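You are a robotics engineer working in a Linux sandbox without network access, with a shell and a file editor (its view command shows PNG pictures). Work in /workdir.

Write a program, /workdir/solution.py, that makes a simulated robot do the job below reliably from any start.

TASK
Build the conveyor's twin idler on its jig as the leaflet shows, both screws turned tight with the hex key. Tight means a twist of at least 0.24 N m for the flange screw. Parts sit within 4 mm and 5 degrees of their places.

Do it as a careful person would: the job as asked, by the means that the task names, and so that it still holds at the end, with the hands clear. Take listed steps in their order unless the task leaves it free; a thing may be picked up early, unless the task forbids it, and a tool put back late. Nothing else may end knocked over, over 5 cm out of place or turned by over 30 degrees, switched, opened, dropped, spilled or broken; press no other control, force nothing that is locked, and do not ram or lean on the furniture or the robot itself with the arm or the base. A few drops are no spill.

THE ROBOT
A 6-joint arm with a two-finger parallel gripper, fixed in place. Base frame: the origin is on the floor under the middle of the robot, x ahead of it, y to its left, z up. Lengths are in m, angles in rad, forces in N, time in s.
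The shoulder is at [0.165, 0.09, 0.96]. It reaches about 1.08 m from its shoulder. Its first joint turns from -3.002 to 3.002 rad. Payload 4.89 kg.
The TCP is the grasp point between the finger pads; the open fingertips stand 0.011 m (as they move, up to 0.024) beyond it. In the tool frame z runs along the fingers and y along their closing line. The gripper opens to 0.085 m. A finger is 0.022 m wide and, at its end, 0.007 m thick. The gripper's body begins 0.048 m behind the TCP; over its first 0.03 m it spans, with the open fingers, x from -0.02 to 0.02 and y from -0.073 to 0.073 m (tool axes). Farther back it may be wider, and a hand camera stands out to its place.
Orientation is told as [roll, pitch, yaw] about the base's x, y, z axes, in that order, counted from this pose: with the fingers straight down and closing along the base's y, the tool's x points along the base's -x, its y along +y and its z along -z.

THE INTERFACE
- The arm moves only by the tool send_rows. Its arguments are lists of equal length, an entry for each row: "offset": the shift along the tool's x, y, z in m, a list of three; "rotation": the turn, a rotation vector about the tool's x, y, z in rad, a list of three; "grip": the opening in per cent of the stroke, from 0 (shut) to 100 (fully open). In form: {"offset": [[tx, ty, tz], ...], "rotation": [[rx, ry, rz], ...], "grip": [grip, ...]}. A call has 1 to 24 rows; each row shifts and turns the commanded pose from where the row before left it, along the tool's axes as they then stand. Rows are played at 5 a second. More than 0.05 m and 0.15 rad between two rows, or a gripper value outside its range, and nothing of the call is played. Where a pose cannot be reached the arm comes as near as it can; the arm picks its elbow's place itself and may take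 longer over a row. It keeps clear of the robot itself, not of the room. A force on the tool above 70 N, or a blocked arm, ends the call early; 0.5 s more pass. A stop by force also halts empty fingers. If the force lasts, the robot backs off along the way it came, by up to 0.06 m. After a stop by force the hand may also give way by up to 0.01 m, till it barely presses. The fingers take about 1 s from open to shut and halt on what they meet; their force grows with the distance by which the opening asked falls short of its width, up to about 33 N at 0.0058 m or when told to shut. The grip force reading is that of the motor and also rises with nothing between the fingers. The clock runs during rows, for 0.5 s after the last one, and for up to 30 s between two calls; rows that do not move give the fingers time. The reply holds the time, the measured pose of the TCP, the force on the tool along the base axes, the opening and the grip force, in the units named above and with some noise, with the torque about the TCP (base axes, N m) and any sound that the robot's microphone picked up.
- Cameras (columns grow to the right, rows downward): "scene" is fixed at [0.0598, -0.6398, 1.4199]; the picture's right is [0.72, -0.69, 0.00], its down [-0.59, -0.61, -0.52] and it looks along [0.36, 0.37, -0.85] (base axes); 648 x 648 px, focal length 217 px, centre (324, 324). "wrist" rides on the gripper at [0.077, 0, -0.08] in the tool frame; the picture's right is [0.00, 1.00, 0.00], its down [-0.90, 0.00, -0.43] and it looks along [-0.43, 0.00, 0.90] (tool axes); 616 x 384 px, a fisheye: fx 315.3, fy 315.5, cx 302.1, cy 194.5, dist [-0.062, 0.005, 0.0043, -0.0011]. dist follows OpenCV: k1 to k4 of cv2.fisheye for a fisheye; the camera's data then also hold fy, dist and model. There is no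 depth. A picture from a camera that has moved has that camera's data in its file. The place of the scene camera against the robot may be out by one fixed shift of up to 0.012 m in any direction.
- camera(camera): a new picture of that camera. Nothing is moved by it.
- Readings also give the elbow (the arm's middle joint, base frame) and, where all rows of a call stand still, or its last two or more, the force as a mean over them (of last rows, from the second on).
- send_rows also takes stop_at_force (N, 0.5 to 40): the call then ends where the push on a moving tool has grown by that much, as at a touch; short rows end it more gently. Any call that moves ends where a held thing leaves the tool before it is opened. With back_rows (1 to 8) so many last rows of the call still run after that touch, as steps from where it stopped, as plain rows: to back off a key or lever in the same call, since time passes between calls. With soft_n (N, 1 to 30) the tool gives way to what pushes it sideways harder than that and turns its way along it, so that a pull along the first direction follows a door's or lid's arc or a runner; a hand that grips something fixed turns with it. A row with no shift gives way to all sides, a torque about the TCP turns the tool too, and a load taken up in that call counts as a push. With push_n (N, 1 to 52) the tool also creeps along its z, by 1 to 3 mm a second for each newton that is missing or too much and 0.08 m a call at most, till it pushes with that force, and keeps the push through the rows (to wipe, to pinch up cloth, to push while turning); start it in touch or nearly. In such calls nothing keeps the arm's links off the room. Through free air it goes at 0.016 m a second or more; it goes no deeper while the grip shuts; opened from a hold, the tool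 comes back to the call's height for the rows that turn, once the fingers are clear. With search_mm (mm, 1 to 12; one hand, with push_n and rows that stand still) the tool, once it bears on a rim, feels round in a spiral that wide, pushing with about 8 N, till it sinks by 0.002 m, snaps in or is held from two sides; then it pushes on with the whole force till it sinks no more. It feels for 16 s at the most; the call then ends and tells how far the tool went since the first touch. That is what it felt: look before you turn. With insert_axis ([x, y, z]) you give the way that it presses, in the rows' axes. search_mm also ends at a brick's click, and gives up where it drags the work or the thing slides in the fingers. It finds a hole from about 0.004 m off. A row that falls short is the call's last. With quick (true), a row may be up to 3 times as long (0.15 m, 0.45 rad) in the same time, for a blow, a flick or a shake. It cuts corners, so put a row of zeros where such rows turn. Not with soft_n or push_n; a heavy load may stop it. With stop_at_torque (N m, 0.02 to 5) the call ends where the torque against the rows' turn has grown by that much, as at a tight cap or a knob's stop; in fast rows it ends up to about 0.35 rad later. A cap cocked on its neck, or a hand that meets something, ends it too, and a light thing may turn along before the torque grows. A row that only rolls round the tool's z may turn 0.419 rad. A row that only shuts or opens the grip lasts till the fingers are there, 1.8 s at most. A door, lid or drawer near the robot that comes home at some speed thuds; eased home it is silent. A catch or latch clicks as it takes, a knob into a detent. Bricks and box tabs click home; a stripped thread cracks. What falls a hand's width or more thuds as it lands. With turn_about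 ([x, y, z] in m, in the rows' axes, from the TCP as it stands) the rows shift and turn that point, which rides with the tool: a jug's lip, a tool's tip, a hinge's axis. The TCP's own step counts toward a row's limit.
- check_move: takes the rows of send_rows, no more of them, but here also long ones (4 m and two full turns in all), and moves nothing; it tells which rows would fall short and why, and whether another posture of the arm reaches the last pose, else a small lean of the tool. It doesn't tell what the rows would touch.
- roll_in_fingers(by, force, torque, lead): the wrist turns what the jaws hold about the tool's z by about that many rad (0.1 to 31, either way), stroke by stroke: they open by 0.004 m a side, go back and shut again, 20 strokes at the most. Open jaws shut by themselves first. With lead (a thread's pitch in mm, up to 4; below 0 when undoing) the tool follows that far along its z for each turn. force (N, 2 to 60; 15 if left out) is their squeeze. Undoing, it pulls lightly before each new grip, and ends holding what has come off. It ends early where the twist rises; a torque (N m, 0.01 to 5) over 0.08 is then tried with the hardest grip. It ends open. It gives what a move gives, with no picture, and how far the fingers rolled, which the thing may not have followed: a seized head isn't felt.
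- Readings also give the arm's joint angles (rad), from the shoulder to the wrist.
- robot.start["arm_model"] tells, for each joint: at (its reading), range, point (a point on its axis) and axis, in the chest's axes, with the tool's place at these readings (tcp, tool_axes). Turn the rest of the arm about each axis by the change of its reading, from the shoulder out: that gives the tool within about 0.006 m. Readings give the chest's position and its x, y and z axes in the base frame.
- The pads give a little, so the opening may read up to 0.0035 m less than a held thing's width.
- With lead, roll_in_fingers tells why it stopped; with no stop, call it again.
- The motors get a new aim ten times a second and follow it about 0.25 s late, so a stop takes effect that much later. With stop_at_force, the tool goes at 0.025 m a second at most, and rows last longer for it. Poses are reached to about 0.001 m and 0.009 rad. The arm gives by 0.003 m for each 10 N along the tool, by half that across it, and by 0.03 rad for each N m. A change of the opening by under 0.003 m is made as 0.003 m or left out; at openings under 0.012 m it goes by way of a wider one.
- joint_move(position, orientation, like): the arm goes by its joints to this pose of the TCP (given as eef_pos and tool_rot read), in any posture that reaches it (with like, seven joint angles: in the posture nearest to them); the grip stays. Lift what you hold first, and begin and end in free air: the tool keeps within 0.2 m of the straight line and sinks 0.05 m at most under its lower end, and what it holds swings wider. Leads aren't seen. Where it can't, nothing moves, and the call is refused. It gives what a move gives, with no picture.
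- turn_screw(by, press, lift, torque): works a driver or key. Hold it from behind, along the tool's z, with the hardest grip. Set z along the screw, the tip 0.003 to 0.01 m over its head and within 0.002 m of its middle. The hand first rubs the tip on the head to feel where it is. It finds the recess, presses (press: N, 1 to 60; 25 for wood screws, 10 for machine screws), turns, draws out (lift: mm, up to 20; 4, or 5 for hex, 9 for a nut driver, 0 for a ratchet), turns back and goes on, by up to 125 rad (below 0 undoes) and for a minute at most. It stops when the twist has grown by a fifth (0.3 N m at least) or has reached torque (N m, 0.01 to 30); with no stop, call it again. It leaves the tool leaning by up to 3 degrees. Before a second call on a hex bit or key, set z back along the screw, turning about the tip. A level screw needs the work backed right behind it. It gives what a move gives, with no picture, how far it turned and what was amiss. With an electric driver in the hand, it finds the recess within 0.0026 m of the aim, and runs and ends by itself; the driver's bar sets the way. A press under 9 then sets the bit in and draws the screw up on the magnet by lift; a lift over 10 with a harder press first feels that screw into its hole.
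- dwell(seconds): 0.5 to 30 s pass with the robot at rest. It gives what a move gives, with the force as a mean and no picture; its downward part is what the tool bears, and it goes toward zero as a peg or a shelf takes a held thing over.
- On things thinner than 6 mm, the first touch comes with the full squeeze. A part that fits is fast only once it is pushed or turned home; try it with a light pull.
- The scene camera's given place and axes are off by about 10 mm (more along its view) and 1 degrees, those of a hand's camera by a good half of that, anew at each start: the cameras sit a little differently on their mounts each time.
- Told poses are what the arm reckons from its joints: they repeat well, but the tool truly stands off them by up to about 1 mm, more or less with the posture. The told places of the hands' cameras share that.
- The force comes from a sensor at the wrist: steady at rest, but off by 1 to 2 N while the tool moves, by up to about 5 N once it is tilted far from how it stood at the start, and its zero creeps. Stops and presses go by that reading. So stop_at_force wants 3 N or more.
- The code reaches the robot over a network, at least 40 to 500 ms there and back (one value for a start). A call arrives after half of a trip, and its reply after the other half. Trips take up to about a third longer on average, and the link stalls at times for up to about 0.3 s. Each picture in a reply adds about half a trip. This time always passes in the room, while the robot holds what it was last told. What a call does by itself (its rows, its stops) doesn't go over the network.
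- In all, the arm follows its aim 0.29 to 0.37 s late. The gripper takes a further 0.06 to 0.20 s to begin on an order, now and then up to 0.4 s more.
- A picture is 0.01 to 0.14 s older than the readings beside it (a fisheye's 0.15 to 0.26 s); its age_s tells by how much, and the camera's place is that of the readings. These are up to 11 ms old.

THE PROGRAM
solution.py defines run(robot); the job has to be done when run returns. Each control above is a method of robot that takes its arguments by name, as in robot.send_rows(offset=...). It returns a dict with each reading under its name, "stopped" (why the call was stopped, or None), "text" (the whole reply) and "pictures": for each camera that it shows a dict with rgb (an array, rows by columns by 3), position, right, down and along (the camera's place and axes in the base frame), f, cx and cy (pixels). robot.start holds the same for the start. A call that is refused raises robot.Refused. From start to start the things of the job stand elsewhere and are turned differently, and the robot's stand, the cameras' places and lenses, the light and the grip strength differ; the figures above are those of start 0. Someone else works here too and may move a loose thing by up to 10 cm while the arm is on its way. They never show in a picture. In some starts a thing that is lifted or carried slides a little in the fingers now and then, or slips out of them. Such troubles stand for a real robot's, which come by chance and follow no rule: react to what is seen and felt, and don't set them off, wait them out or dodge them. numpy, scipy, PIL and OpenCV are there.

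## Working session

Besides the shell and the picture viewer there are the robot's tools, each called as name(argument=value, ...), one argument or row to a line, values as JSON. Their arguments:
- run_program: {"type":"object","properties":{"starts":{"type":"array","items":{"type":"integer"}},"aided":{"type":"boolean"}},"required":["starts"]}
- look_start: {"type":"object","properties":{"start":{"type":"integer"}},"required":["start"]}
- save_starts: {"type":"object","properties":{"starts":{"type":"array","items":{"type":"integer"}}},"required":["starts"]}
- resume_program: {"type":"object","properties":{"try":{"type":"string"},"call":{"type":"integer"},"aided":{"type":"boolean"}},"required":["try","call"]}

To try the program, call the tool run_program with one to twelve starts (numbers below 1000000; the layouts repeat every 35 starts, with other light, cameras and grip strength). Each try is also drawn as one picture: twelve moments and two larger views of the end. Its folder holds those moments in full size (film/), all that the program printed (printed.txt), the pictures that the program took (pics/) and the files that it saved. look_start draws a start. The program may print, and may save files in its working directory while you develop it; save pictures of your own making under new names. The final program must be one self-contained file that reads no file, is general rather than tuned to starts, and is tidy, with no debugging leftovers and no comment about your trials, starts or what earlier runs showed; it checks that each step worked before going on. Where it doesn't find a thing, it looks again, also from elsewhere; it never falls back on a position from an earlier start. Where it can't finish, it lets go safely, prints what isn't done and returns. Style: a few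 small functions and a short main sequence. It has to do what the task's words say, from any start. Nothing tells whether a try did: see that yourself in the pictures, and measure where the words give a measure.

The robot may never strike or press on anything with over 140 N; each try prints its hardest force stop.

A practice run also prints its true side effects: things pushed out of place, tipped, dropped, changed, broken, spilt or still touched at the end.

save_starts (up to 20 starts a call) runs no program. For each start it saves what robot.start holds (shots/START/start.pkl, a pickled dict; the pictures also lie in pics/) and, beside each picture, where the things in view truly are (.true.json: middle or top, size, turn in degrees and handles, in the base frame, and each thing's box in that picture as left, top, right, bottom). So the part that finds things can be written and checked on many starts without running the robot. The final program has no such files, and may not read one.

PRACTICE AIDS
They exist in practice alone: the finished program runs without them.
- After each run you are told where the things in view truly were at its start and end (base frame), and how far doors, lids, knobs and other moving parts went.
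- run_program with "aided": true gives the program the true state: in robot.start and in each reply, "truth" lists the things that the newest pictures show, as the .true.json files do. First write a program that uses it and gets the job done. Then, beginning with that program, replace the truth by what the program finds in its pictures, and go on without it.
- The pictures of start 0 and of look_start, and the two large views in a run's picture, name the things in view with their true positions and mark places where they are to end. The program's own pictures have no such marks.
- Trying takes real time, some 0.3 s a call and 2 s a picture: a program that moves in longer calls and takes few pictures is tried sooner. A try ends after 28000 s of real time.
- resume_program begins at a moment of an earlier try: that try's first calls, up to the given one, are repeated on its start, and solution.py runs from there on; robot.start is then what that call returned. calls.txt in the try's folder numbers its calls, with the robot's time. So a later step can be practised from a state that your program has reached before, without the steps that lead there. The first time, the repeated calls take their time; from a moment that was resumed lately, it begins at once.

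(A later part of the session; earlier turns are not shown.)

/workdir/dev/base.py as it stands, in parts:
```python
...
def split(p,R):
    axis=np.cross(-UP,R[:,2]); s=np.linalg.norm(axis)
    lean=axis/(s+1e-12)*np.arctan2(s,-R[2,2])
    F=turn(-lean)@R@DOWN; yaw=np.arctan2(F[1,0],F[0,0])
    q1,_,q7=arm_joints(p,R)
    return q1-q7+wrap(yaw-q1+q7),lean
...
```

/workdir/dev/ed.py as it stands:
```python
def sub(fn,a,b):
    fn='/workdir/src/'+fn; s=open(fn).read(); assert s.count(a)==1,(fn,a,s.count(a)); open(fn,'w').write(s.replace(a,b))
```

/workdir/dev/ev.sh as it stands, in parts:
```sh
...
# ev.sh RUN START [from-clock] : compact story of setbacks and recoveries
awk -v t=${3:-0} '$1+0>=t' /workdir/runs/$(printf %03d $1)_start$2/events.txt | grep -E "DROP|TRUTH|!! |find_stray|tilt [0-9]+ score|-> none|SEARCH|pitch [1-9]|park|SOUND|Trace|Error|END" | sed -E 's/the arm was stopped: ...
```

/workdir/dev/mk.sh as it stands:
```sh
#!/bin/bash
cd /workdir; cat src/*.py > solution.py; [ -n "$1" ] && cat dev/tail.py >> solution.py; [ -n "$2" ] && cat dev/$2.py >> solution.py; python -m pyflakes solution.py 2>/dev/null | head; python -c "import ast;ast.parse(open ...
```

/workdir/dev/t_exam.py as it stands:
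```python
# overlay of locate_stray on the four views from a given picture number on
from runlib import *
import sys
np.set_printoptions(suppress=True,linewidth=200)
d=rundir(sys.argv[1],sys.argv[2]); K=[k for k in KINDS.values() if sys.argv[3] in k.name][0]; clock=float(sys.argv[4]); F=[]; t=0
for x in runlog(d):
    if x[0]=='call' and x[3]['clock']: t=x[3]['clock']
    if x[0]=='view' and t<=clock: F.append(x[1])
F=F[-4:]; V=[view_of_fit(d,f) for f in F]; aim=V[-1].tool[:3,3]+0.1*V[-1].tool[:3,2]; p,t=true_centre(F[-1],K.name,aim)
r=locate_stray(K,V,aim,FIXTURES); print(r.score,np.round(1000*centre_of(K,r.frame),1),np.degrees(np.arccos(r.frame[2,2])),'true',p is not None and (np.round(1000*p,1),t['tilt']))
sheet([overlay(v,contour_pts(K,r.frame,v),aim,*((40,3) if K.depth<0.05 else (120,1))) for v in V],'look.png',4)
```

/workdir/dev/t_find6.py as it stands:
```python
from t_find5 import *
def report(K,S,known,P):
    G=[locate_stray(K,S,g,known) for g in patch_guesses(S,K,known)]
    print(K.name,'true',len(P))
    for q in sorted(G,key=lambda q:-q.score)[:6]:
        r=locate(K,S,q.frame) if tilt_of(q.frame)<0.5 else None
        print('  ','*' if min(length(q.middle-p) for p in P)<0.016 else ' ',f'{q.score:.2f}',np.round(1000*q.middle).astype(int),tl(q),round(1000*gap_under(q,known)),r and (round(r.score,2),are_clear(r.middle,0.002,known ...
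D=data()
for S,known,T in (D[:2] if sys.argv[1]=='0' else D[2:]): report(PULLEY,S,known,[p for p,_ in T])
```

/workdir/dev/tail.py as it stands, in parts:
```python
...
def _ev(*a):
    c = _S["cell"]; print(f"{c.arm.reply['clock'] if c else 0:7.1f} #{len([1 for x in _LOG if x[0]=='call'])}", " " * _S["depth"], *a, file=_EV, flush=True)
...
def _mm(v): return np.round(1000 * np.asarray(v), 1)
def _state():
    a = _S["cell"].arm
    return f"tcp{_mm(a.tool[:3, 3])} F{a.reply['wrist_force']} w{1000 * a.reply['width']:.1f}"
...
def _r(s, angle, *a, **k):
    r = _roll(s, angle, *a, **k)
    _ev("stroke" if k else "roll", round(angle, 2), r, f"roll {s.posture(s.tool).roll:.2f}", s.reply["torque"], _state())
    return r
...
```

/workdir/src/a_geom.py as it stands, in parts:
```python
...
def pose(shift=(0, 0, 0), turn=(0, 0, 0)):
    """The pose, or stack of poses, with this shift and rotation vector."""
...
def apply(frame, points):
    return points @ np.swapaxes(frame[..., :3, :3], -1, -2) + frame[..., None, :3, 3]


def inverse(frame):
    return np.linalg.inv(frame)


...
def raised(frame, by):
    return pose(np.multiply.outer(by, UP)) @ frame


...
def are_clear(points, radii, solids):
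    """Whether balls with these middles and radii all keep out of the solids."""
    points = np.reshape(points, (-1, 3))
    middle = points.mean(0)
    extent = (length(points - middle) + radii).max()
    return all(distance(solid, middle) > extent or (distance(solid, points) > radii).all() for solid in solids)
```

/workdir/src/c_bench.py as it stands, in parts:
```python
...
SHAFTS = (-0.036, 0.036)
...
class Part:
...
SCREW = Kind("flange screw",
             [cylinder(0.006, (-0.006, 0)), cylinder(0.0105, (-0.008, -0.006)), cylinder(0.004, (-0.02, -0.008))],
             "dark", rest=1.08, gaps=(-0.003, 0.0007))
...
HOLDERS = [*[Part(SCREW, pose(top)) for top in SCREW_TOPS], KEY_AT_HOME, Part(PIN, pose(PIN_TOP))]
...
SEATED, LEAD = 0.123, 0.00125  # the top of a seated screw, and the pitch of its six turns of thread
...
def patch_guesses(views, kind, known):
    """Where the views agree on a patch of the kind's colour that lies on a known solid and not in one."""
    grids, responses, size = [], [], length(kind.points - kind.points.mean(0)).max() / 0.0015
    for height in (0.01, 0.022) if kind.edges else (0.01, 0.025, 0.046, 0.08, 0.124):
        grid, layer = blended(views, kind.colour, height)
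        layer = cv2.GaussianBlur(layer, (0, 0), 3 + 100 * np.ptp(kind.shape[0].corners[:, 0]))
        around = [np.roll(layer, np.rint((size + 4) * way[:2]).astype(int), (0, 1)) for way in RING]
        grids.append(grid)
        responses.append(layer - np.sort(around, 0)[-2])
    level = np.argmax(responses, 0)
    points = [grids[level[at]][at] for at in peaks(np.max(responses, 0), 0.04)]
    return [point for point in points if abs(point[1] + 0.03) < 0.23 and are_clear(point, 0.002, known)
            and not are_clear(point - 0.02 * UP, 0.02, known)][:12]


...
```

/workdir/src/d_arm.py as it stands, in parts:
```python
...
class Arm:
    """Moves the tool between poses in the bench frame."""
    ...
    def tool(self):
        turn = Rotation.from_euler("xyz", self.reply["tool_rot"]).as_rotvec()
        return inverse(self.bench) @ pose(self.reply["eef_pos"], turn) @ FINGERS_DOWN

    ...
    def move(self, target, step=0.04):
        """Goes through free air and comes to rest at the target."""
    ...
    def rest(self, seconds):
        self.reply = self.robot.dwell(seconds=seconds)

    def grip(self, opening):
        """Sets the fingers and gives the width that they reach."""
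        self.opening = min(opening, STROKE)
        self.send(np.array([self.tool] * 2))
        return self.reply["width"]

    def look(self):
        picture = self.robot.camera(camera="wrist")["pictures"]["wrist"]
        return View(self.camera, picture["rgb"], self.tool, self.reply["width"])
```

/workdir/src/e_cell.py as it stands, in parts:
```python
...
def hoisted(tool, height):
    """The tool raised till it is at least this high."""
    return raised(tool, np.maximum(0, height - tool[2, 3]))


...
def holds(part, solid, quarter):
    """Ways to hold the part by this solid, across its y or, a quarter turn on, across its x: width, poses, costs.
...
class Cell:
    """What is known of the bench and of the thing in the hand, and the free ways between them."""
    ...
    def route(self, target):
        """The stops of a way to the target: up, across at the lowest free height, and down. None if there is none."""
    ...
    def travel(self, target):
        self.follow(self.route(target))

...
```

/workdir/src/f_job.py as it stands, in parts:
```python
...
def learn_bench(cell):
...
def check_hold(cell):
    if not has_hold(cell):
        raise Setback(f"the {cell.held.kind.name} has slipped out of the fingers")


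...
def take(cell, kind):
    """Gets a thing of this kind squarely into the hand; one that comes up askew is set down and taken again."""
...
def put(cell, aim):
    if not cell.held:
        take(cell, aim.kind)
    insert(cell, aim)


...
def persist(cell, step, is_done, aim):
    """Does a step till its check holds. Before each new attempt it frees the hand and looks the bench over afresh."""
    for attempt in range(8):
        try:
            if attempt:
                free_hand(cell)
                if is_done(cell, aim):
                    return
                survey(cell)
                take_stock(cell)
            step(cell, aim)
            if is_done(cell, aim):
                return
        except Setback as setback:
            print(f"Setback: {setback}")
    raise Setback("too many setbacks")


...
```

```bash
cd /workdir/dev && python3 - <<'E'
from ed import sub
sub('c_bench.py','''if abs(point[1] + 0.03) < 0.23 and are_clear(point, 0.002, known)
            and not''','''if point[0] > -0.46 and abs(point[1] + 0.03) < 0.23
            and are_clear(point, 0.002, known) and not''')
E
(OMP_NUM_THREADS=1 timeout 560 python3 t_stray.py 21 0 2 8 > /tmp/d0.txt 2>&1 & OMP_NUM_THREADS=1 timeout 560 python3 t_stray.py 21 11 14 21 > /tmp/d1.txt 2>&1; wait; cat /tmp/d0.txt /tmp/d1.txt | grep -v parts | sed -E 's/@\[[^]]*\]//g; s/ +/ /g' | cut -c1-130)
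```

```text
 long spacer 0.73 0.38 0.35 0.28 0.24 8s
 true [-187. 46. 18.] 90 | far # 0 0.73 [ 0. -0. 1.] 89 | close 0.70 [ 0.2 -0.1 1.1] 91
 flange screw 0.72 0.69 0.40 0.39 0.33 26s
 true [87. 72. 10.] 125 | far # 1 0.69 [ 0. -1. -0.] 123 | close 0.73 [ 0.5 -0.6 1.2] 125
 true [-239. -24. 17.] 119 | far # 0 0.72 [-0. -0. -1.] 117 | close 0.75 [-0.5 -0.1 0.3] 118
 hex key 0.47 6s
 true [ 7. 82. 9.] 83 | far # 0 0.47 [ 2. 3. -1.] 84 | close 0.54 [1.7 1.9 1.7] 84
 long spacer 0.58 0.31 0.30 0.26 0.26 10s
 true [119. 46. 17.] 90 | far # 0 0.58 [ 0. -1. 2.] 92 | close 0.63 [ 0.4 -0.2 0.8] 90
 flange screw 0.71 0.69 0.40 0.40 0.39 26s
 true [-239. 13. 15.] 126 | far # 1 0.69 [-0. 0. 1.] 121 | close 0.74 [-0. 0.4 1. ] 125
 true [-285. 24. 15.] 125 | far # 0 0.71 [ 0. -0. -0.] 122 | close 0.74 [-0.1 -0.2 0.7] 125
 hex key 0.49 6s
 true [-43. 91. 7.] 90 | far # 0 0.49 [ 1. -0. 2.] 85 | close 0.50 [0.6 0.5 0.1] 92
 flange screw 0.44 0.34 0.31 0.30 0.29 24s
 true [229. -1. 16.] 180 | far # 0 0.44 [-1. -1. -3.] 53 | close 0.57 [-0.3 -0.7 -1.3] 169
 long spacer 0.75 0.36 0.29 0.29 0.27 11s
 true [-249. -67. 18.] 91 | far # 0 0.75 [-0. -1. 0.] 93 | close 0.73 [-0.2 -0.1 0.1] 91
 flange screw 0.77 0.38 0.33 0.33 0.29 27s
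 true [-244. -84. 10.] 180 | far # 1 0.38 [ 1. -1. -3.] 159 | close 0.44 [-0.1 -0.7 -0.1] 173
 true [ 16. -79. 8.] 58 | far # 0 0.77 [-0. -0. -1.] 57 | close 0.77 [ 0. 0.1 -0.4] 58
```

```bash
cd /workdir
cd dev && python3 - <<'E'
from ed import sub
sub('f_job.py','''        except Setback as setback:
            print(f"Setback: {setback}")''','''        except (Setback, cell.arm.robot.Refused) as setback:
            print(f"Setback: {setback}")''')
E
cat > screws.py <<'E'

# ---- practice only: drop one screw over and over
def _drop(cell, rng, mode):
    arm = cell.arm
    if mode == "lift": arm.move(raised(arm.tool, rng.uniform(0, 0.08)) @ pose((rng.normal(0, 0.002), 0, 0)))
    else:
        T = arm.tool.copy(); T[:2, 3] *= rng.uniform(0.3, 1.0); T = hoisted(T, rng.uniform(0.09, 0.16))
        if cell.route(T): cell.travel(T)
    name = cell.held.kind.name
    _ev("DROP", name, mode, _state()); arm.grip(arm.reply["width"] + 0.02); arm.rest(1); arm.move(raised(arm.tool, 0.05)); arm.grip(0)
    t = arm.robot._r.camera(camera="scene").get("truth") or []
    P = [(_mm(apply(inverse(arm.bench), np.array([x["centre"]]))[0]).round().astype(int).tolist(), x["tilt"]) for x in t if name.split()[-1] in x["name"]]
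    _ev("  TRUTH", P)
    if any(p[2] < -50 for p, _ in P): raise SystemError("floor")
def _run(robot):
    cell = Cell(Arm(robot)); learn_bench(cell); rng = np.random.default_rng(int(abs(cell.arm.bench[0, 3]) * 1e6))
    try:
        persist(cell, put, is_there, Part(SCREW, pose((SHAFTS[1], 0, SEATED + 6 * LEAD))))
        home = [h for h in HOLDERS[:2] if h in cell.placed][0]
        while cell.arm.reply["clock"] < 1700:
            todo = [rng.choice(["lift", "way", "way"])]
            def step(cell, aim):
                if todo: take(cell, SCREW); _drop(cell, rng, todo.pop()); check_hold(cell)
                put(cell, aim)
            persist(cell, step, is_there, home); _ev("END cycle")
    except (SystemError, Setback) as e: _ev("END", repr(e))
E
./mk.sh dev screws
```

```text
1393 solution.py
```

run_program(
  starts=[23,24,25,26],
  aided=true,
)

```text
start 23: the program ran to its end; ended at 441 s after 281 calls; force stops 0; side effects: none; picture: runs/025_start23/film.png
truly, at the start (base frame, m): bearing block middle [0.103, -0.653, 0.74], turned 155.0 degrees; belt pulley middle [0.622, -0.478, 0.726], turned -154.0 degrees; belt pulley middle [0.237, -0.614, 0.732], turned 28.0 degrees; short spacer middle [0.243, -0.755, 0.724], turned -18.0 degrees; short spacer middle [0.644, -0.675, 0.724], turned -142.0 degrees; belt pulley middle [0.516, -0.481, 0.726], turned -170.0 degrees; belt pulley middle [0.63, -0.58, 0.726], turned -138.0 degrees; long spacer middle [0.47, -0.794, 0.73], turned 36.0 degrees; long spacer middle [0.327, -0.498, 0.73], turned 159.0 degrees; belt pulley middle [0.379, -0.765, 0.726], turned 96.0 degrees; belt pulley middle [0.262, -0.527, 0.726], turned 21.0 degrees; bearing block middle [0.449,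 -0.606, 0.736], turned 144.0 degrees; guard pin middle [0.44, -0.503, 0.774], turned -180.0 degrees; flange screw middle [0.185, -0.518, 0.754], turned -180.0 degrees; flange screw middle [0.145, -0.518, 0.754], turned -180.0 degrees; t-handle hex key middle [0.095, -0.518, 0.776], turned -90.0 degrees
truly, at the end (base frame, m): bearing block middle [0.103, -0.653, 0.74], turned 155.0 degrees; belt pulley middle [0.622, -0.478, 0.726], turned -154.0 degrees; belt pulley middle [0.237, -0.614, 0.732], turned 28.0 degrees; short spacer middle [0.243, -0.755, 0.724], turned -18.0 degrees; short spacer middle [0.644, -0.675, 0.724], turned -142.0 degrees; belt pulley middle [0.516, -0.481, 0.726], turned -170.0 degrees; belt pulley middle [0.63, -0.58, 0.726], turned -138.0 degrees; long spacer middle [0.47, -0.794, 0.73], turned 36.0 degrees; long spacer middle [0.327, -0.498, 0.73], turned 159.0 degrees; belt pulley middle [0.379, -0.765, 0.726], turned 96.0 degrees; belt pulley middle [0.262, -0.527, 0.726], turned 21.0 degrees; bearing block middle [0.449, -0.606, 0.736], turned 144.0 degrees; guard pin middle [0.44, -0.503, 0.774], turned -180.0 degrees; flange screw middle [0.361, -0.638, 0.841], turned -163.0 degrees; flange screw middle [0.144, -0.512, 0.764], turned -111.0 degrees; t-handle hex key middle [0.095, -0.518, 0.776], turned -90.0 degrees
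Setback: the flange screw has slipped out of the fingers
Setback: the fingers did not get hold of the flange screw
Setback: the hand has no room to feel for the flange screw
Setback: the hand has no room to feel for the flange screw
Setback: the hand has no room to feel for the flange screw
Setback: the hand has no room to feel for the flange screw
Setback: the hand has no room to feel for the flange screw
Setback: the hand has no room to feel for the flange screw

start 24: the program ran to its end; ended at 1474 s after 804 calls; force stops 0; side effects: none; picture: runs/025_start24/film.png
truly, at the start (base frame, m): bearing block middle [0.478, -0.509, 0.73], turned -151.0 degrees; belt pulley middle [0.701, -0.184, 0.726], turned -102.0 degrees; belt pulley middle [0.587, -0.263, 0.729], turned 45.0 degrees; short spacer middle [0.628, -0.191, 0.724], turned 79.0 degrees; short spacer middle [1.083, -0.179, 0.724], turned -66.0 degrees; belt pulley middle [0.82, -0.012, 0.726], turned 98.0 degrees; belt pulley middle [0.662, -0.118, 0.726], turned 137.0 degrees; long spacer middle [0.758, -0.205, 0.73], turned 150.0 degrees; long spacer middle [1.009, -0.09, 0.73], turned -80.0 degrees; belt pulley middle [0.932, -0.316, 0.726], turned 109.0 degrees; belt pulley middle [0.668, -0.287, 0.726], turned 64.0 degrees; bearing block middle [0.768, -0.394, 0.73], turned 48.0 degrees; guard pin middle [0.737, -0.115, 0.774], turned -135.0 degrees; flange screw middle [0.568, -0.306, 0.754], turned -135.0 degrees; flange screw middle [0.54, -0.334, 0.754], turned -135.0 degrees
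truly, at the end (base frame, m): bearing block middle [0.478, -0.509, 0.73], turned -151.0 degrees; belt pulley middle [0.701, -0.184, 0.726], turned -102.0 degrees; belt pulley middle [0.587, -0.263, 0.729], turned 45.0 degrees; short spacer middle [0.628, -0.191, 0.724], turned 79.0 degrees; short spacer middle [1.083, -0.179, 0.724], turned -66.0 degrees; belt pulley middle [0.82, -0.012, 0.726], turned 98.0 degrees; belt pulley middle [0.662, -0.118, 0.726], turned 137.0 degrees; long spacer middle [0.758, -0.205, 0.73], turned 150.0 degrees; long spacer middle [1.009, -0.09, 0.73], turned -80.0 degrees; belt pulley middle [0.932, -0.316, 0.726], turned 109.0 degrees; belt pulley middle [0.668, -0.287, 0.726], turned 64.0 degrees; bearing block middle [0.768, -0.394, 0.73], turned 48.0 degrees; guard pin middle [0.737, -0.115, 0.774], turned -135.0 degrees; flange screw middle [0.777, -0.267, 0.841], turned -131.0 degrees; flange screw middle [0.588, -0.32, 0.729], turned -119.0 degrees; t-handle hex key middle [0.504, -0.37, 0.776], turned -45.0 degrees
Setback: the flange screw has slipped out of the fingers
Setback: what is needed next was not found in a place where the hand has room
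Setback: what is needed next was not found in a place where the hand has room
Setback: what is needed next was not found in a place where the hand has room
Setback: what is needed next was not found in a place where the hand has room
Setback: what is needed next was not found in a place where the hand has room
Setback: what is needed next was not found in a place where the hand has room
Setback: what is needed next was not found in a place where the hand has room

start 25: the program ran to its end; ended at 1374 s after 831 calls; force stops 0; side effects: none; picture: runs/025_start25/film.png
truly, at the start (base frame, m): bearing block middle [0.108, -0.605, 0.731], turned -65.0 degrees; belt pulley middle [0.493, -0.612, 0.726], turned -151.0 degrees; belt pulley middle [0.731, -0.681, 0.726], turned 35.0 degrees; short spacer middle [0.739, -0.608, 0.724], turned -178.0 degrees; short spacer middle [0.62, -0.523, 0.724], turned -156.0 degrees; belt pulley middle [0.689, -0.545, 0.726], turned 142.0 degrees; belt pulley middle [0.438, -0.545, 0.726], turned -87.0 degrees; long spacer middle [0.38, -0.784, 0.73], turned -66.0 degrees; long spacer middle [0.594, -0.673, 0.736], turned -66.0 degrees; belt pulley middle [0.58, -0.832, 0.726], turned 118.0 degrees; belt pulley middle [0.341, -0.52, 0.726], turned -134.0 degrees; bearing block middle [0.259, -0.767, 0.737], turned 98.0 degrees; guard pin middle [0.54, -0.553, 0.774], turned -180.0 degrees; flange screw middle [0.285, -0.568, 0.754], turned -180.0 degrees; flange screw middle [0.245, -0.568, 0.754], turned -180.0 degrees
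truly, at the end (base frame, m): bearing block middle [0.108, -0.605, 0.731], turned -65.0 degrees; belt pulley middle [0.493, -0.612, 0.726], turned -151.0 degrees; belt pulley middle [0.731, -0.681, 0.726], turned 35.0 degrees; short spacer middle [0.739, -0.608, 0.724], turned -178.0 degrees; short spacer middle [0.62, -0.523, 0.724], turned -156.0 degrees; belt pulley middle [0.689, -0.545, 0.726], turned 142.0 degrees; belt pulley middle [0.438, -0.545, 0.726], turned -87.0 degrees; long spacer middle [0.38, -0.784, 0.73], turned -66.0 degrees; long spacer middle [0.594, -0.673, 0.736], turned -66.0 degrees; belt pulley middle [0.58, -0.832, 0.726], turned 118.0 degrees; belt pulley middle [0.341, -0.52, 0.726], turned -134.0 degrees; bearing block middle [0.259, -0.767, 0.737], turned 98.0 degrees; guard pin middle [0.54, -0.553, 0.774], turned -180.0 degrees; flange screw middle [0.461, -0.688, 0.841], turned -175.0 degrees; flange screw middle [0.194, -0.611, 0.728], turned -109.0 degrees; t-handle hex key middle [0.193, -0.57, 0.777], turned -90.0 degrees
Setback: the flange screw has slipped out of the fingers
Setback: the fingers did not get hold of the flange screw
Setback: the flange screw has slipped out of the fingers
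Setback: what is needed next was not found in a place where the hand has room
Setback: what is needed next was not found in a place where the hand has room
Setback: what is needed next was not found in a place where the hand has room
Setback: what is needed next was not found in a place where the hand has room
Setback: what is needed next was not found in a place where the hand has room

start 26: the program ran to its end; ended at 3192 s after 1712 calls; force stops 0; side effects: none; picture: runs/025_start26/film.png
truly, at the start (base frame, m): bearing block middle [0.128, -0.619, 0.734], turned 90.0 degrees; belt pulley middle [0.631, -0.688, 0.732], turned 165.0 degrees; belt pulley middle [0.341, -0.683, 0.73], turned 169.0 degrees; short spacer middle [0.481, -0.767, 0.724], turned 26.0 degrees; short spacer middle [0.736, -0.747, 0.724], turned 23.0 degrees; belt pulley middle [0.727, -0.67, 0.726], turned 132.0 degrees; belt pulley middle [0.568, -0.597, 0.732], turned -125.0 degrees; long spacer middle [0.476, -0.678, 0.736], turned -27.0 degrees; long spacer middle [0.254, -0.771, 0.73], turned 136.0 degrees; belt pulley middle [0.645, -0.479, 0.726], turned -20.0 degrees; belt pulley middle [0.391, -0.481, 0.726], turned 136.0 degrees; bearing block middle [0.18, -0.752, 0.73], turned 90.0 degrees; guard pin middle [0.54, -0.503, 0.774], turned -180.0 degrees; flange screw middle [0.285, -0.518, 0.754], turned -180.0 degrees; flange screw middle [0.245, -0.518, 0.754], turned -180.0 degrees; t-handle hex key middle [0.195, -0.518, 0.776], turned -90.0 degrees
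truly, at the end (base frame, m): bearing block middle [0.128, -0.619, 0.734], turned 90.0 degrees; belt pulley middle [0.631, -0.688, 0.732], turned 165.0 degrees; belt pulley middle [0.341, -0.683, 0.73], turned 169.0 degrees; short spacer middle [0.481, -0.767, 0.724], turned 26.0 degrees; short spacer middle [0.736, -0.747, 0.724], turned 23.0 degrees; belt pulley middle [0.727, -0.67, 0.726], turned 132.0 degrees; belt pulley middle [0.568, -0.597, 0.732], turned -125.0 degrees; long spacer middle [0.476, -0.678, 0.736], turned -27.0 degrees; long spacer middle [0.254, -0.771, 0.73], turned 136.0 degrees; belt pulley middle [0.645, -0.479, 0.726], turned -20.0 degrees; belt pulley middle [0.391, -0.481, 0.726], turned 136.0 degrees; bearing block middle [0.18, -0.752, 0.73], turned 90.0 degrees; guard pin middle [0.54, -0.503, 0.774], turned -180.0 degrees; flange screw middle [0.461, -0.638, 0.841], turned -179.0 degrees; flange screw middle [0.246, -0.519, 0.754], turned -52.0 degrees; t-handle hex key middle [0.195, -0.518, 0.776], turned -90.0 degrees
Setback: the flange screw has slipped out of the fingers
Setback: the flange screw has slipped out of the fingers
Setback: the flange screw has slipped out of the fingers
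Setback: the arm was stopped: stopped in row 4: the held thing left the tool; the commanded pose is now the measured one
Setback: the flange screw has slipped out of the fingers
Setback: the fingers did not get hold of the flange screw
Setback: the fingers did not get hold of the flange screw
Setback: the flange screw cannot be held squarely
```

```bash
cd /workdir && cat > dev/ev2.sh <<'E'
#!/bin/bash
# ev2.sh RUN START [from] : story of a screw recovery
awk -v t=${3:-0} '$1+0>=t' /workdir/runs/$(printf %03d $1)_start$2/events.txt | grep -E "TRUTH|!! |tilt [0-9]+ score|-> none|SEARCH|pitch [0-9]|let_go|Trace|Error|END" | sed -E 's/the arm was stopped: stopped in row [0-9]+: the held thing left.*measured one/SLIP/; s/Setback//; s/ +/ /g; s/F\[.*\] //; s/flange screw/S/g; s/what is needed next was not found.*/NOGRASP/; s/the fingers did not get hold of the/MISS/; s/the hand has no room to/NOROOM/; s/, \(\[3[56], -?0, 12[0-9]\], [0-9]\)//' | awk '{k=$0; sub(/^ *[0-9.]+ #[0-9]+ */,"",k); if(k!=p) print; p=k}' | grep -v "slipped out\|NOROOM put" | cut -c1-105
E
chmod +x dev/ev2.sh; for s in 23 24 25; do echo == $s; dev/ev2.sh 25 $s 100 | head -13; done; echo == 26; dev/ev2.sh 25 26 130
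```

```text
== 23
 111.0 #71 -> S at [-140. 120. 41.] tilt 0 pitch 0 slack 15 w 12
 125.8 #80 let_go S at [ 35.7 0.4 131.5] tcp[ 35.5 0.5 150.3] w11.7
 140.8 #93 -> S at [-180. 120. 41.] tilt 0 pitch 0 slack 15 w 12
 154.1 #101 TRUTH [([36, 0, 121], 0), ([-174, 118, 46], 0)]
 155.9 #102 let_go S at [-174.9 118.9 182.1] tcp[-174.9 118.9 200.5] w0.0
 328.9 #207 -> none
 391.2 #246 -> [-179. 115.7 50. ] tilt 26 score 0.36
 409.8 #258 -> S at [-177.8 120.9 50. ] tilt 26 pitch 0 slack 12 w 12
 413.9 #260 !! ('MISS S') tcp[-180.6 114.7 71. ] w17.2
 415.6 #261 let_go tcp[-180.6 114.7 71. ] w17.2
 418.2 #263 !! ('NOROOM feel for the S') tcp[-180.6 115. 110.8] w26.1
 420.1 #264 let_go tcp[-180.6 114.9 110.7] w26.1
 422.8 #266 !! ('NOROOM feel for the S') tcp[-179.7 114.8 151.4] w34.7
== 24
 117.0 #68 -> S at [-140. 120. 41.] tilt 0 pitch 0 slack 15 w 12
 133.3 #77 let_go S at [ 35.8 0.2 131.1] tcp[ 35.7 0.6 150.4] w12.4
 148.4 #89 -> S at [-180. 120. 41.] tilt 0 pitch 0 slack 15 w 12
 163.8 #100 TRUTH []
 165.9 #101 let_go S at [-127.9 85.2 167.8] tcp[-127.9 85.3 186.6] w0.0
 345.7 #199 -> [-137.2 100.5 15.3] tilt 40 score 0.56
 345.7 #199 !! ('NOGRASP
 353.3 #200 let_go tcp[-137. 100.5 114.7] w85.2
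 530.7 #298 -> [-137.3 100.6 15.3] tilt 40 score 0.52
 530.7 #298 !! ('NOGRASP
 538.2 #299 let_go tcp[-137.3 100.3 114.7] w85.2
 718.6 #398 -> [-137.5 100.3 16. ] tilt 40 score 0.53
 718.6 #398 !! ('NOGRASP
== 25
 112.8 #74 -> S at [-140. 120. 41.] tilt 0 pitch 0 slack 15 w 12
 127.8 #83 let_go S at [ 35.9 -0.4 131.1] tcp[ 36.2 -1. 149.5] w12.9
 142.3 #96 -> S at [-180. 120. 41.] tilt 0 pitch 0 slack 15 w 12
 155.2 #104 TRUTH [([-153, 123, 43], 58)]
 156.9 #105 let_go S at [-181. 119.2 169.1] tcp[-181.4 119.4 188.6] w0.0
 272.0 #186 -> S at [-140. 120. 41.] tilt 0 pitch 0 slack 15 w 12
 274.2 #187 !! ('MISS S') tcp[-140.3 119.8 76.6] w27.4
 275.8 #188 let_go tcp[-140.3 119.8 76.6] w27.0
 440.2 #287 -> [-158.3 123.2 47. ] tilt 65 score 0.59
 467.7 #304 -> none
 467.7 #304 -> [-158.3 123.2 47. ] tilt 65 score 0.59
 477.9 #309 -> S at [-158.3 123.2 47. ] tilt 65 pitch 40 slack 15 w 21
 485.2 #313 let_go S at [-160.5 123.3 81.5] tcp[-170. 124.8 97.3] w11.8
== 26
 141.9 #77 let_go S at [ 35.9 -0.2 131. ] tcp[ 35.9 -0.3 149.5] w12.9
 156.7 #88 -> S at [-180. 120. 41.] tilt 0 pitch 0 slack 15 w 12
 172.5 #98 TRUTH [([36, 0, 121], 0), ([-69, 56, 8], 58)]
 174.8 #99 let_go S at [-66.2 44.3 151. ] tcp[-66.4 44.3 169.8] w0.0
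 369.3 #200 -> [-71. 62.5 11.5] tilt 60 score 0.74
 379.8 #205 -> S at [-70. 63.6 11.5] tilt 60 pitch 11 slack 12 w 12
 397.6 #214 let_go S at [-140.4 119.5 44.7] tcp[-138.4 114.9 65.5] w13.3
 404.8 #220 -> S at [-140. 120. 41.] tilt 0 pitch 0 slack 15 w 12
 421.9 #229 let_go S at [-179.7 119.1 44.1] tcp[-179.8 119.2 63.1] w13.3
 435.6 #237 END cycle
 441.1 #242 -> S at [-180. 120. 41.] tilt 0 pitch 0 slack 15 w 12
 457.1 #252 TRUTH [([36, 0, 121], 0), ([-59, 39, 16], 0)]
 459.5 #253 let_go S at [-60.3 40.4 129.6] tcp[-60.1 40.3 148. ] w0.0
 651.9 #354 -> [-60. 39.6 23. ] tilt 7 score 0.63
 664.5 #360 -> S at [-59.3 39.4 23. ] tilt 7 pitch 0 slack 15 w 12
 681.5 #369 let_go S at [-140.3 120.6 43.8] tcp[-140.3 120.5 63. ] w11.7
 688.8 #375 -> S at [-140. 120. 41.] tilt 0 pitch 0 slack 15 w 12
 705.8 #384 let_go S at [-179.7 119.5 44.1] tcp[-179.5 119.3 63. ] w11.7
 719.2 #392 END cycle
 724.8 #397 -> S at [-180. 120. 41.] tilt 0 pitch 0 slack 15 w 12
 743.8 #408 TRUTH [([36, 0, 121], 0), ([-90, 115, 10], 126)]
 746.2 #409 let_go S at [-103.2 67.4 128.8] tcp[-102.6 67.2 147.6] w0.0
 941.5 #509 -> [-91.5 109.3 7. ] tilt 124 score 0.74
 953.4 #515 -> S at [-90.8 108.9 7. ] tilt 124 pitch 100 slack 15 w 21
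 973.0 #524 let_go S at [ 2.3 109.5 14.1] tcp[-24.4 109.4 25.3] w19.9
 1005.8 #544 -> [ -0.7 111.1 11.7] tilt 61 score 0.75
 1014.1 #549 -> S at [ -0.6 112. 11.7] tilt 61 pitch 40 slack 15 w 21
 1020.6 #552 !! ('SLIP') tcp[ 8.8 111.8 57.5] w0.0
 1022.5 #553 let_go S at [ -0.2 112. 40.4] tcp[ 8.9 111.8 57.4] w0.0
 1213.3 #653 -> [-36.6 128.7 11.8] tilt 59 score 0.73
 1222.3 #658 -> S at [-36.5 129.3 11.8] tilt 59 pitch 46 slack 15 w 12
 1240.4 #667 let_go S at [-140.5 120.6 43.8] tcp[-128.6 115.6 64. ] w11.7
 1249.0 #673 -> S at [-140. 120. 41.] tilt 0 pitch 0 slack 15 w 12
 1265.8 #682 let_go S at [-179.9 120.3 43.8] tcp[-179.3 120. 62.8] w11.7
 1279.0 #690 END cycle
 1284.5 #695 -> S at [-180. 120. 41.] tilt 0 pitch 0 slack 15 w 12
 1301.4 #706 TRUTH [([36, 0, 121], 0), ([-193, 29, 17], 123)]
 1303.8 #707 let_go S at [-170.1 113.9 172.1] tcp[-170.2 114. 190.7] w0.0
 1497.3 #805 -> [-194.7 35.3 12.6] tilt 125 score 0.71
 1508.1 #810 -> S at [-193.7 35. 12.6] tilt 125 pitch 128 slack 15 w 8
 1529.9 #820 let_go S at [ -1.5 127.1 17.4] tcp[ 15.4 156.6 22.7] w6.2
 1564.4 #840 -> [ -3.6 120.7 3.6] tilt 179 score 0.64
 1573.5 #845 -> S at [ -3.1 121.4 3.6] tilt 179 pitch 146 slack 15 w 21
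 1578.5 #847 !! ('MISS S') tcp[ 4.9 117. 33.4] w5.9
 1580.4 #848 let_go tcp[ 4.8 117. 33.3] w5.9
 1776.4 #951 -> [ -8.3 124.3 3.2] tilt 173 score 0.64
 1809.2 #968 -> none
 1809.2 #968 -> [ -8.3 124.3 3.2] tilt 173 score 0.64
 1819.9 #974 -> S at [ -7.9 125.2 3.2] tilt 173 pitch 146 slack 15 w 21
 1839.9 #983 let_go S at [ -0.4 127.4 14.6] tcp[ 13.9 152.1 22.6] w20.7
 1874.5 #1003 -> [ -1.1 120.6 3.3] tilt 177 score 0.65
 1884.8 #1008 -> S at [ -0.7 121.6 3.3] tilt 177 pitch 146 slack 15 w 21
 1905.0 #1017 let_go S at [ -2.1 128.7 15.1] tcp[ 12.6 154.1 22.7] w20.3
 1939.8 #1037 -> [ -6.1 123.3 3.2] tilt 173 score 0.65
 1949.6 #1042 -> S at [ -6.1 124.4 3.2] tilt 173 pitch 146 slack 15 w 21
 1969.3 #1051 let_go S at [ -1.6 127.7 15.3] tcp[ 12.6 152.4 22.7] w20.7
 2005.2 #1072 -> [ -5.7 122.8 3.3] tilt 172 score 0.64
 2014.4 #1077 -> S at [ -5.7 123.7 3.3] tilt 172 pitch 146 slack 15 w 21
 2033.9 #1086 let_go S at [ -1.3 127.1 14.2] tcp[ 13.1 152.3 22.7] w20.3
 2068.5 #1106 -> [ -7. 123.2 3.4] tilt 172 score 0.64
 2077.6 #1111 -> S at [ -7.5 124. 3.4] tilt 172 pitch 146 slack 15 w 21
 2082.7 #1113 !! ('MISS S') tcp[-11.8 126.9 34.3] w6.2
 2084.5 #1114 let_go tcp[-11.8 126.9 34.3] w6.2
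 2281.2 #1217 -> [ -5. 121.6 3.3] tilt 176 score 0.63
 2291.7 #1222 -> S at [ -4.2 121.6 3.3] tilt 176 pitch 151 slack 15 w 21
 2310.8 #1231 let_go S at [ -1.1 127.4 14.8] tcp[ 12.9 151.5 22.6] w20.7
 2339.5 #1250 -> [ -2.7 120.9 3.8] tilt 179 score 0.65
 2349.2 #1255 -> S at [ -2. 121.1 3.8] tilt 179 pitch 146 slack 15 w 21
 2369.2 #1264 let_go S at [ -1.3 127. 14.5] tcp[ 13.1 151.9 22.8] w20.3
 2397.9 #1283 -> [ -4.5 119.9 3.9] tilt 177 score 0.65
 2408.2 #1288 -> S at [ -4.7 121.7 3.9] tilt 177 pitch 146 slack 15 w 21
 2428.3 #1297 let_go S at [ -0.8 127.3 15.6] tcp[ 13. 151.5 22.8] w20.7
 2461.6 #1316 -> [ -4.9 121.7 3.8] tilt 178 score 0.64
 2471.3 #1321 -> S at [ -4.3 122.1 3.8] tilt 178 pitch 146 slack 15 w 21
 2491.4 #1330 let_go S at [ -0.6 127.5 15. ] tcp[ 13.4 151.8 22.8] w20.7
 2520.0 #1349 -> [ -5.4 120.1 3.4] tilt 175 score 0.65
 2530.3 #1354 -> S at [ -5.1 120.8 3.4] tilt 175 pitch 146 slack 15 w 21
 2550.4 #1363 let_go S at [ -1.1 127.7 14.9] tcp[ 13.4 152.6 22.7] w20.3
 2583.8 #1382 -> [ -6.9 121.1 3.6] tilt 178 score 0.64
 2593.8 #1387 -> S at [ -6.1 121.3 3.6] tilt 178 pitch 146 slack 15 w 21
 2613.5 #1396 let_go S at [ -0.5 127.8 15.1] tcp[ 13.5 152. 22.6] w20.7
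 2641.0 #1414 -> [ -3.5 120.4 3.4] tilt 179 score 0.65
 2645.3 #1415 let_go tcp[ 0.5 130.3 116.4] w85.0
 2833.7 #1512 -> [ -3.3 120.3 3.6] tilt 178 score 0.64
 2869.2 #1531 -> none
 2869.2 #1531 -> [ -3.3 120.3 3.6] tilt 178 score 0.64
 2880.5 #1537 -> S at [ -2.6 120.4 3.6] tilt 178 pitch 146 slack 15 w 21
 2900.3 #1546 let_go S at [ -1.6 127.3 14.5] tcp[ 12.9 152.2 22.7] w20.3
 2928.9 #1565 -> [ -5.5 121.5 3.7] tilt 176 score 0.65
 2939.0 #1570 -> S at [ -5.8 123.2 3.7] tilt 176 pitch 146 slack 15 w 21
 2958.8 #1579 let_go S at [ -1.7 127.5 14.8] tcp[ 12.5 152.1 22.7] w20.3
 2992.8 #1599 -> [ -4.3 120.8 3.6] tilt 177 score 0.65
 3002.9 #1604 -> S at [ -3.8 121. 3.6] tilt 177 pitch 146 slack 15 w 21
 3022.8 #1613 let_go S at [ -1.5 126.8 14.6] tcp[ 12.7 151.3 22.6] w20.7
 3050.9 #1632 -> [ 0.3 128.4 10.9] tilt 89 score 0.74
 3064.0 #1638 -> S at [ 0.7 127.9 10.9] tilt 89 pitch 80 slack 15 w 12
 3087.2 #1648 let_go S at [ -0.3 133. 13.1] tcp[ -0.4 131.6 37.1] w11.7
 3122.6 #1668 -> [ 0.1 129.8 11.7] tilt 60 score 0.76
 3134.8 #1674 -> S at [ 0.9 130. 11.7] tilt 60 pitch 17 slack 12 w 12
 3152.8 #1683 let_go S at [-140.3 119.8 44.9] tcp[-138.4 112.3 65.1] w11.7
 3160.3 #1689 -> S at [-140. 120. 41.] tilt 0 pitch 0 slack 15 w 12
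 3177.5 #1698 let_go S at [-179.9 119.9 44. ] tcp[-179. 119.5 63.3] w11.7
 3190.9 #1706 END cycle
 3190.9 #1706 END
```

```bash
cd /workdir && dev/ev2.sh 25 25 486 | head -12; cd dev; OMP_NUM_THREADS=1 python3 t_exam.py 25 23 screw 391.3; cp ../pics/look.png /tmp/a.png; OMP_NUM_THREADS=1 python3 t_exam.py 25 25 screw 440.3; cp ../pics/look.png /tmp/b.png; OMP_NUM_THREADS=1 python3 t_exam.py 25 24 screw 345.8; python3 -c "
import cv2,numpy as np
cv2.imwrite('/workdir/pics/look.png',np.vstack([cv2.imread(f) for f in ('/tmp/a.png','/tmp/b.png','/workdir/pics/look.png')]))"
```

```text
 656.9 #415 -> [-230.8 82.7 10.8] tilt 64 score 0.74
 656.9 #415 !! ('NOGRASP
 662.1 #416 let_go tcp[-230.6 82.7 109.7] w85.1
 836.4 #520 -> [-230.7 82.7 10.4] tilt 65 score 0.75
 836.4 #520 !! ('NOGRASP
 841.5 #521 let_go tcp[-231. 82. 109.8] w85.1
 1014.8 #621 -> [-230.7 82.8 10.9] tilt 62 score 0.76
 1014.8 #621 !! ('NOGRASP
 1020.2 #622 let_go tcp[-230.9 82.3 109.7] w85.1
 1193.4 #726 -> [-230.7 82.7 10.8] tilt 62 score 0.76
 1193.4 #726 !! ('NOGRASP
 1198.6 #727 let_go tcp[-231.3 82. 110. ] w85.1
0.35723406364648747 [-178.4  118.8   48.6] 144.84900698583982 true (array([-174. ,  117.7,   45.6]), 0)
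0.5863435337079456 [-151.9  123.    44.3] 66.7335528186456 true (array([-151.7,  123.1,   43.3]), 58)
0.5535592212447896 [-135.4   96.4   10.3] 40.037511457871126 true (array([-135.1,   96.3,    8.8]), 41)
```

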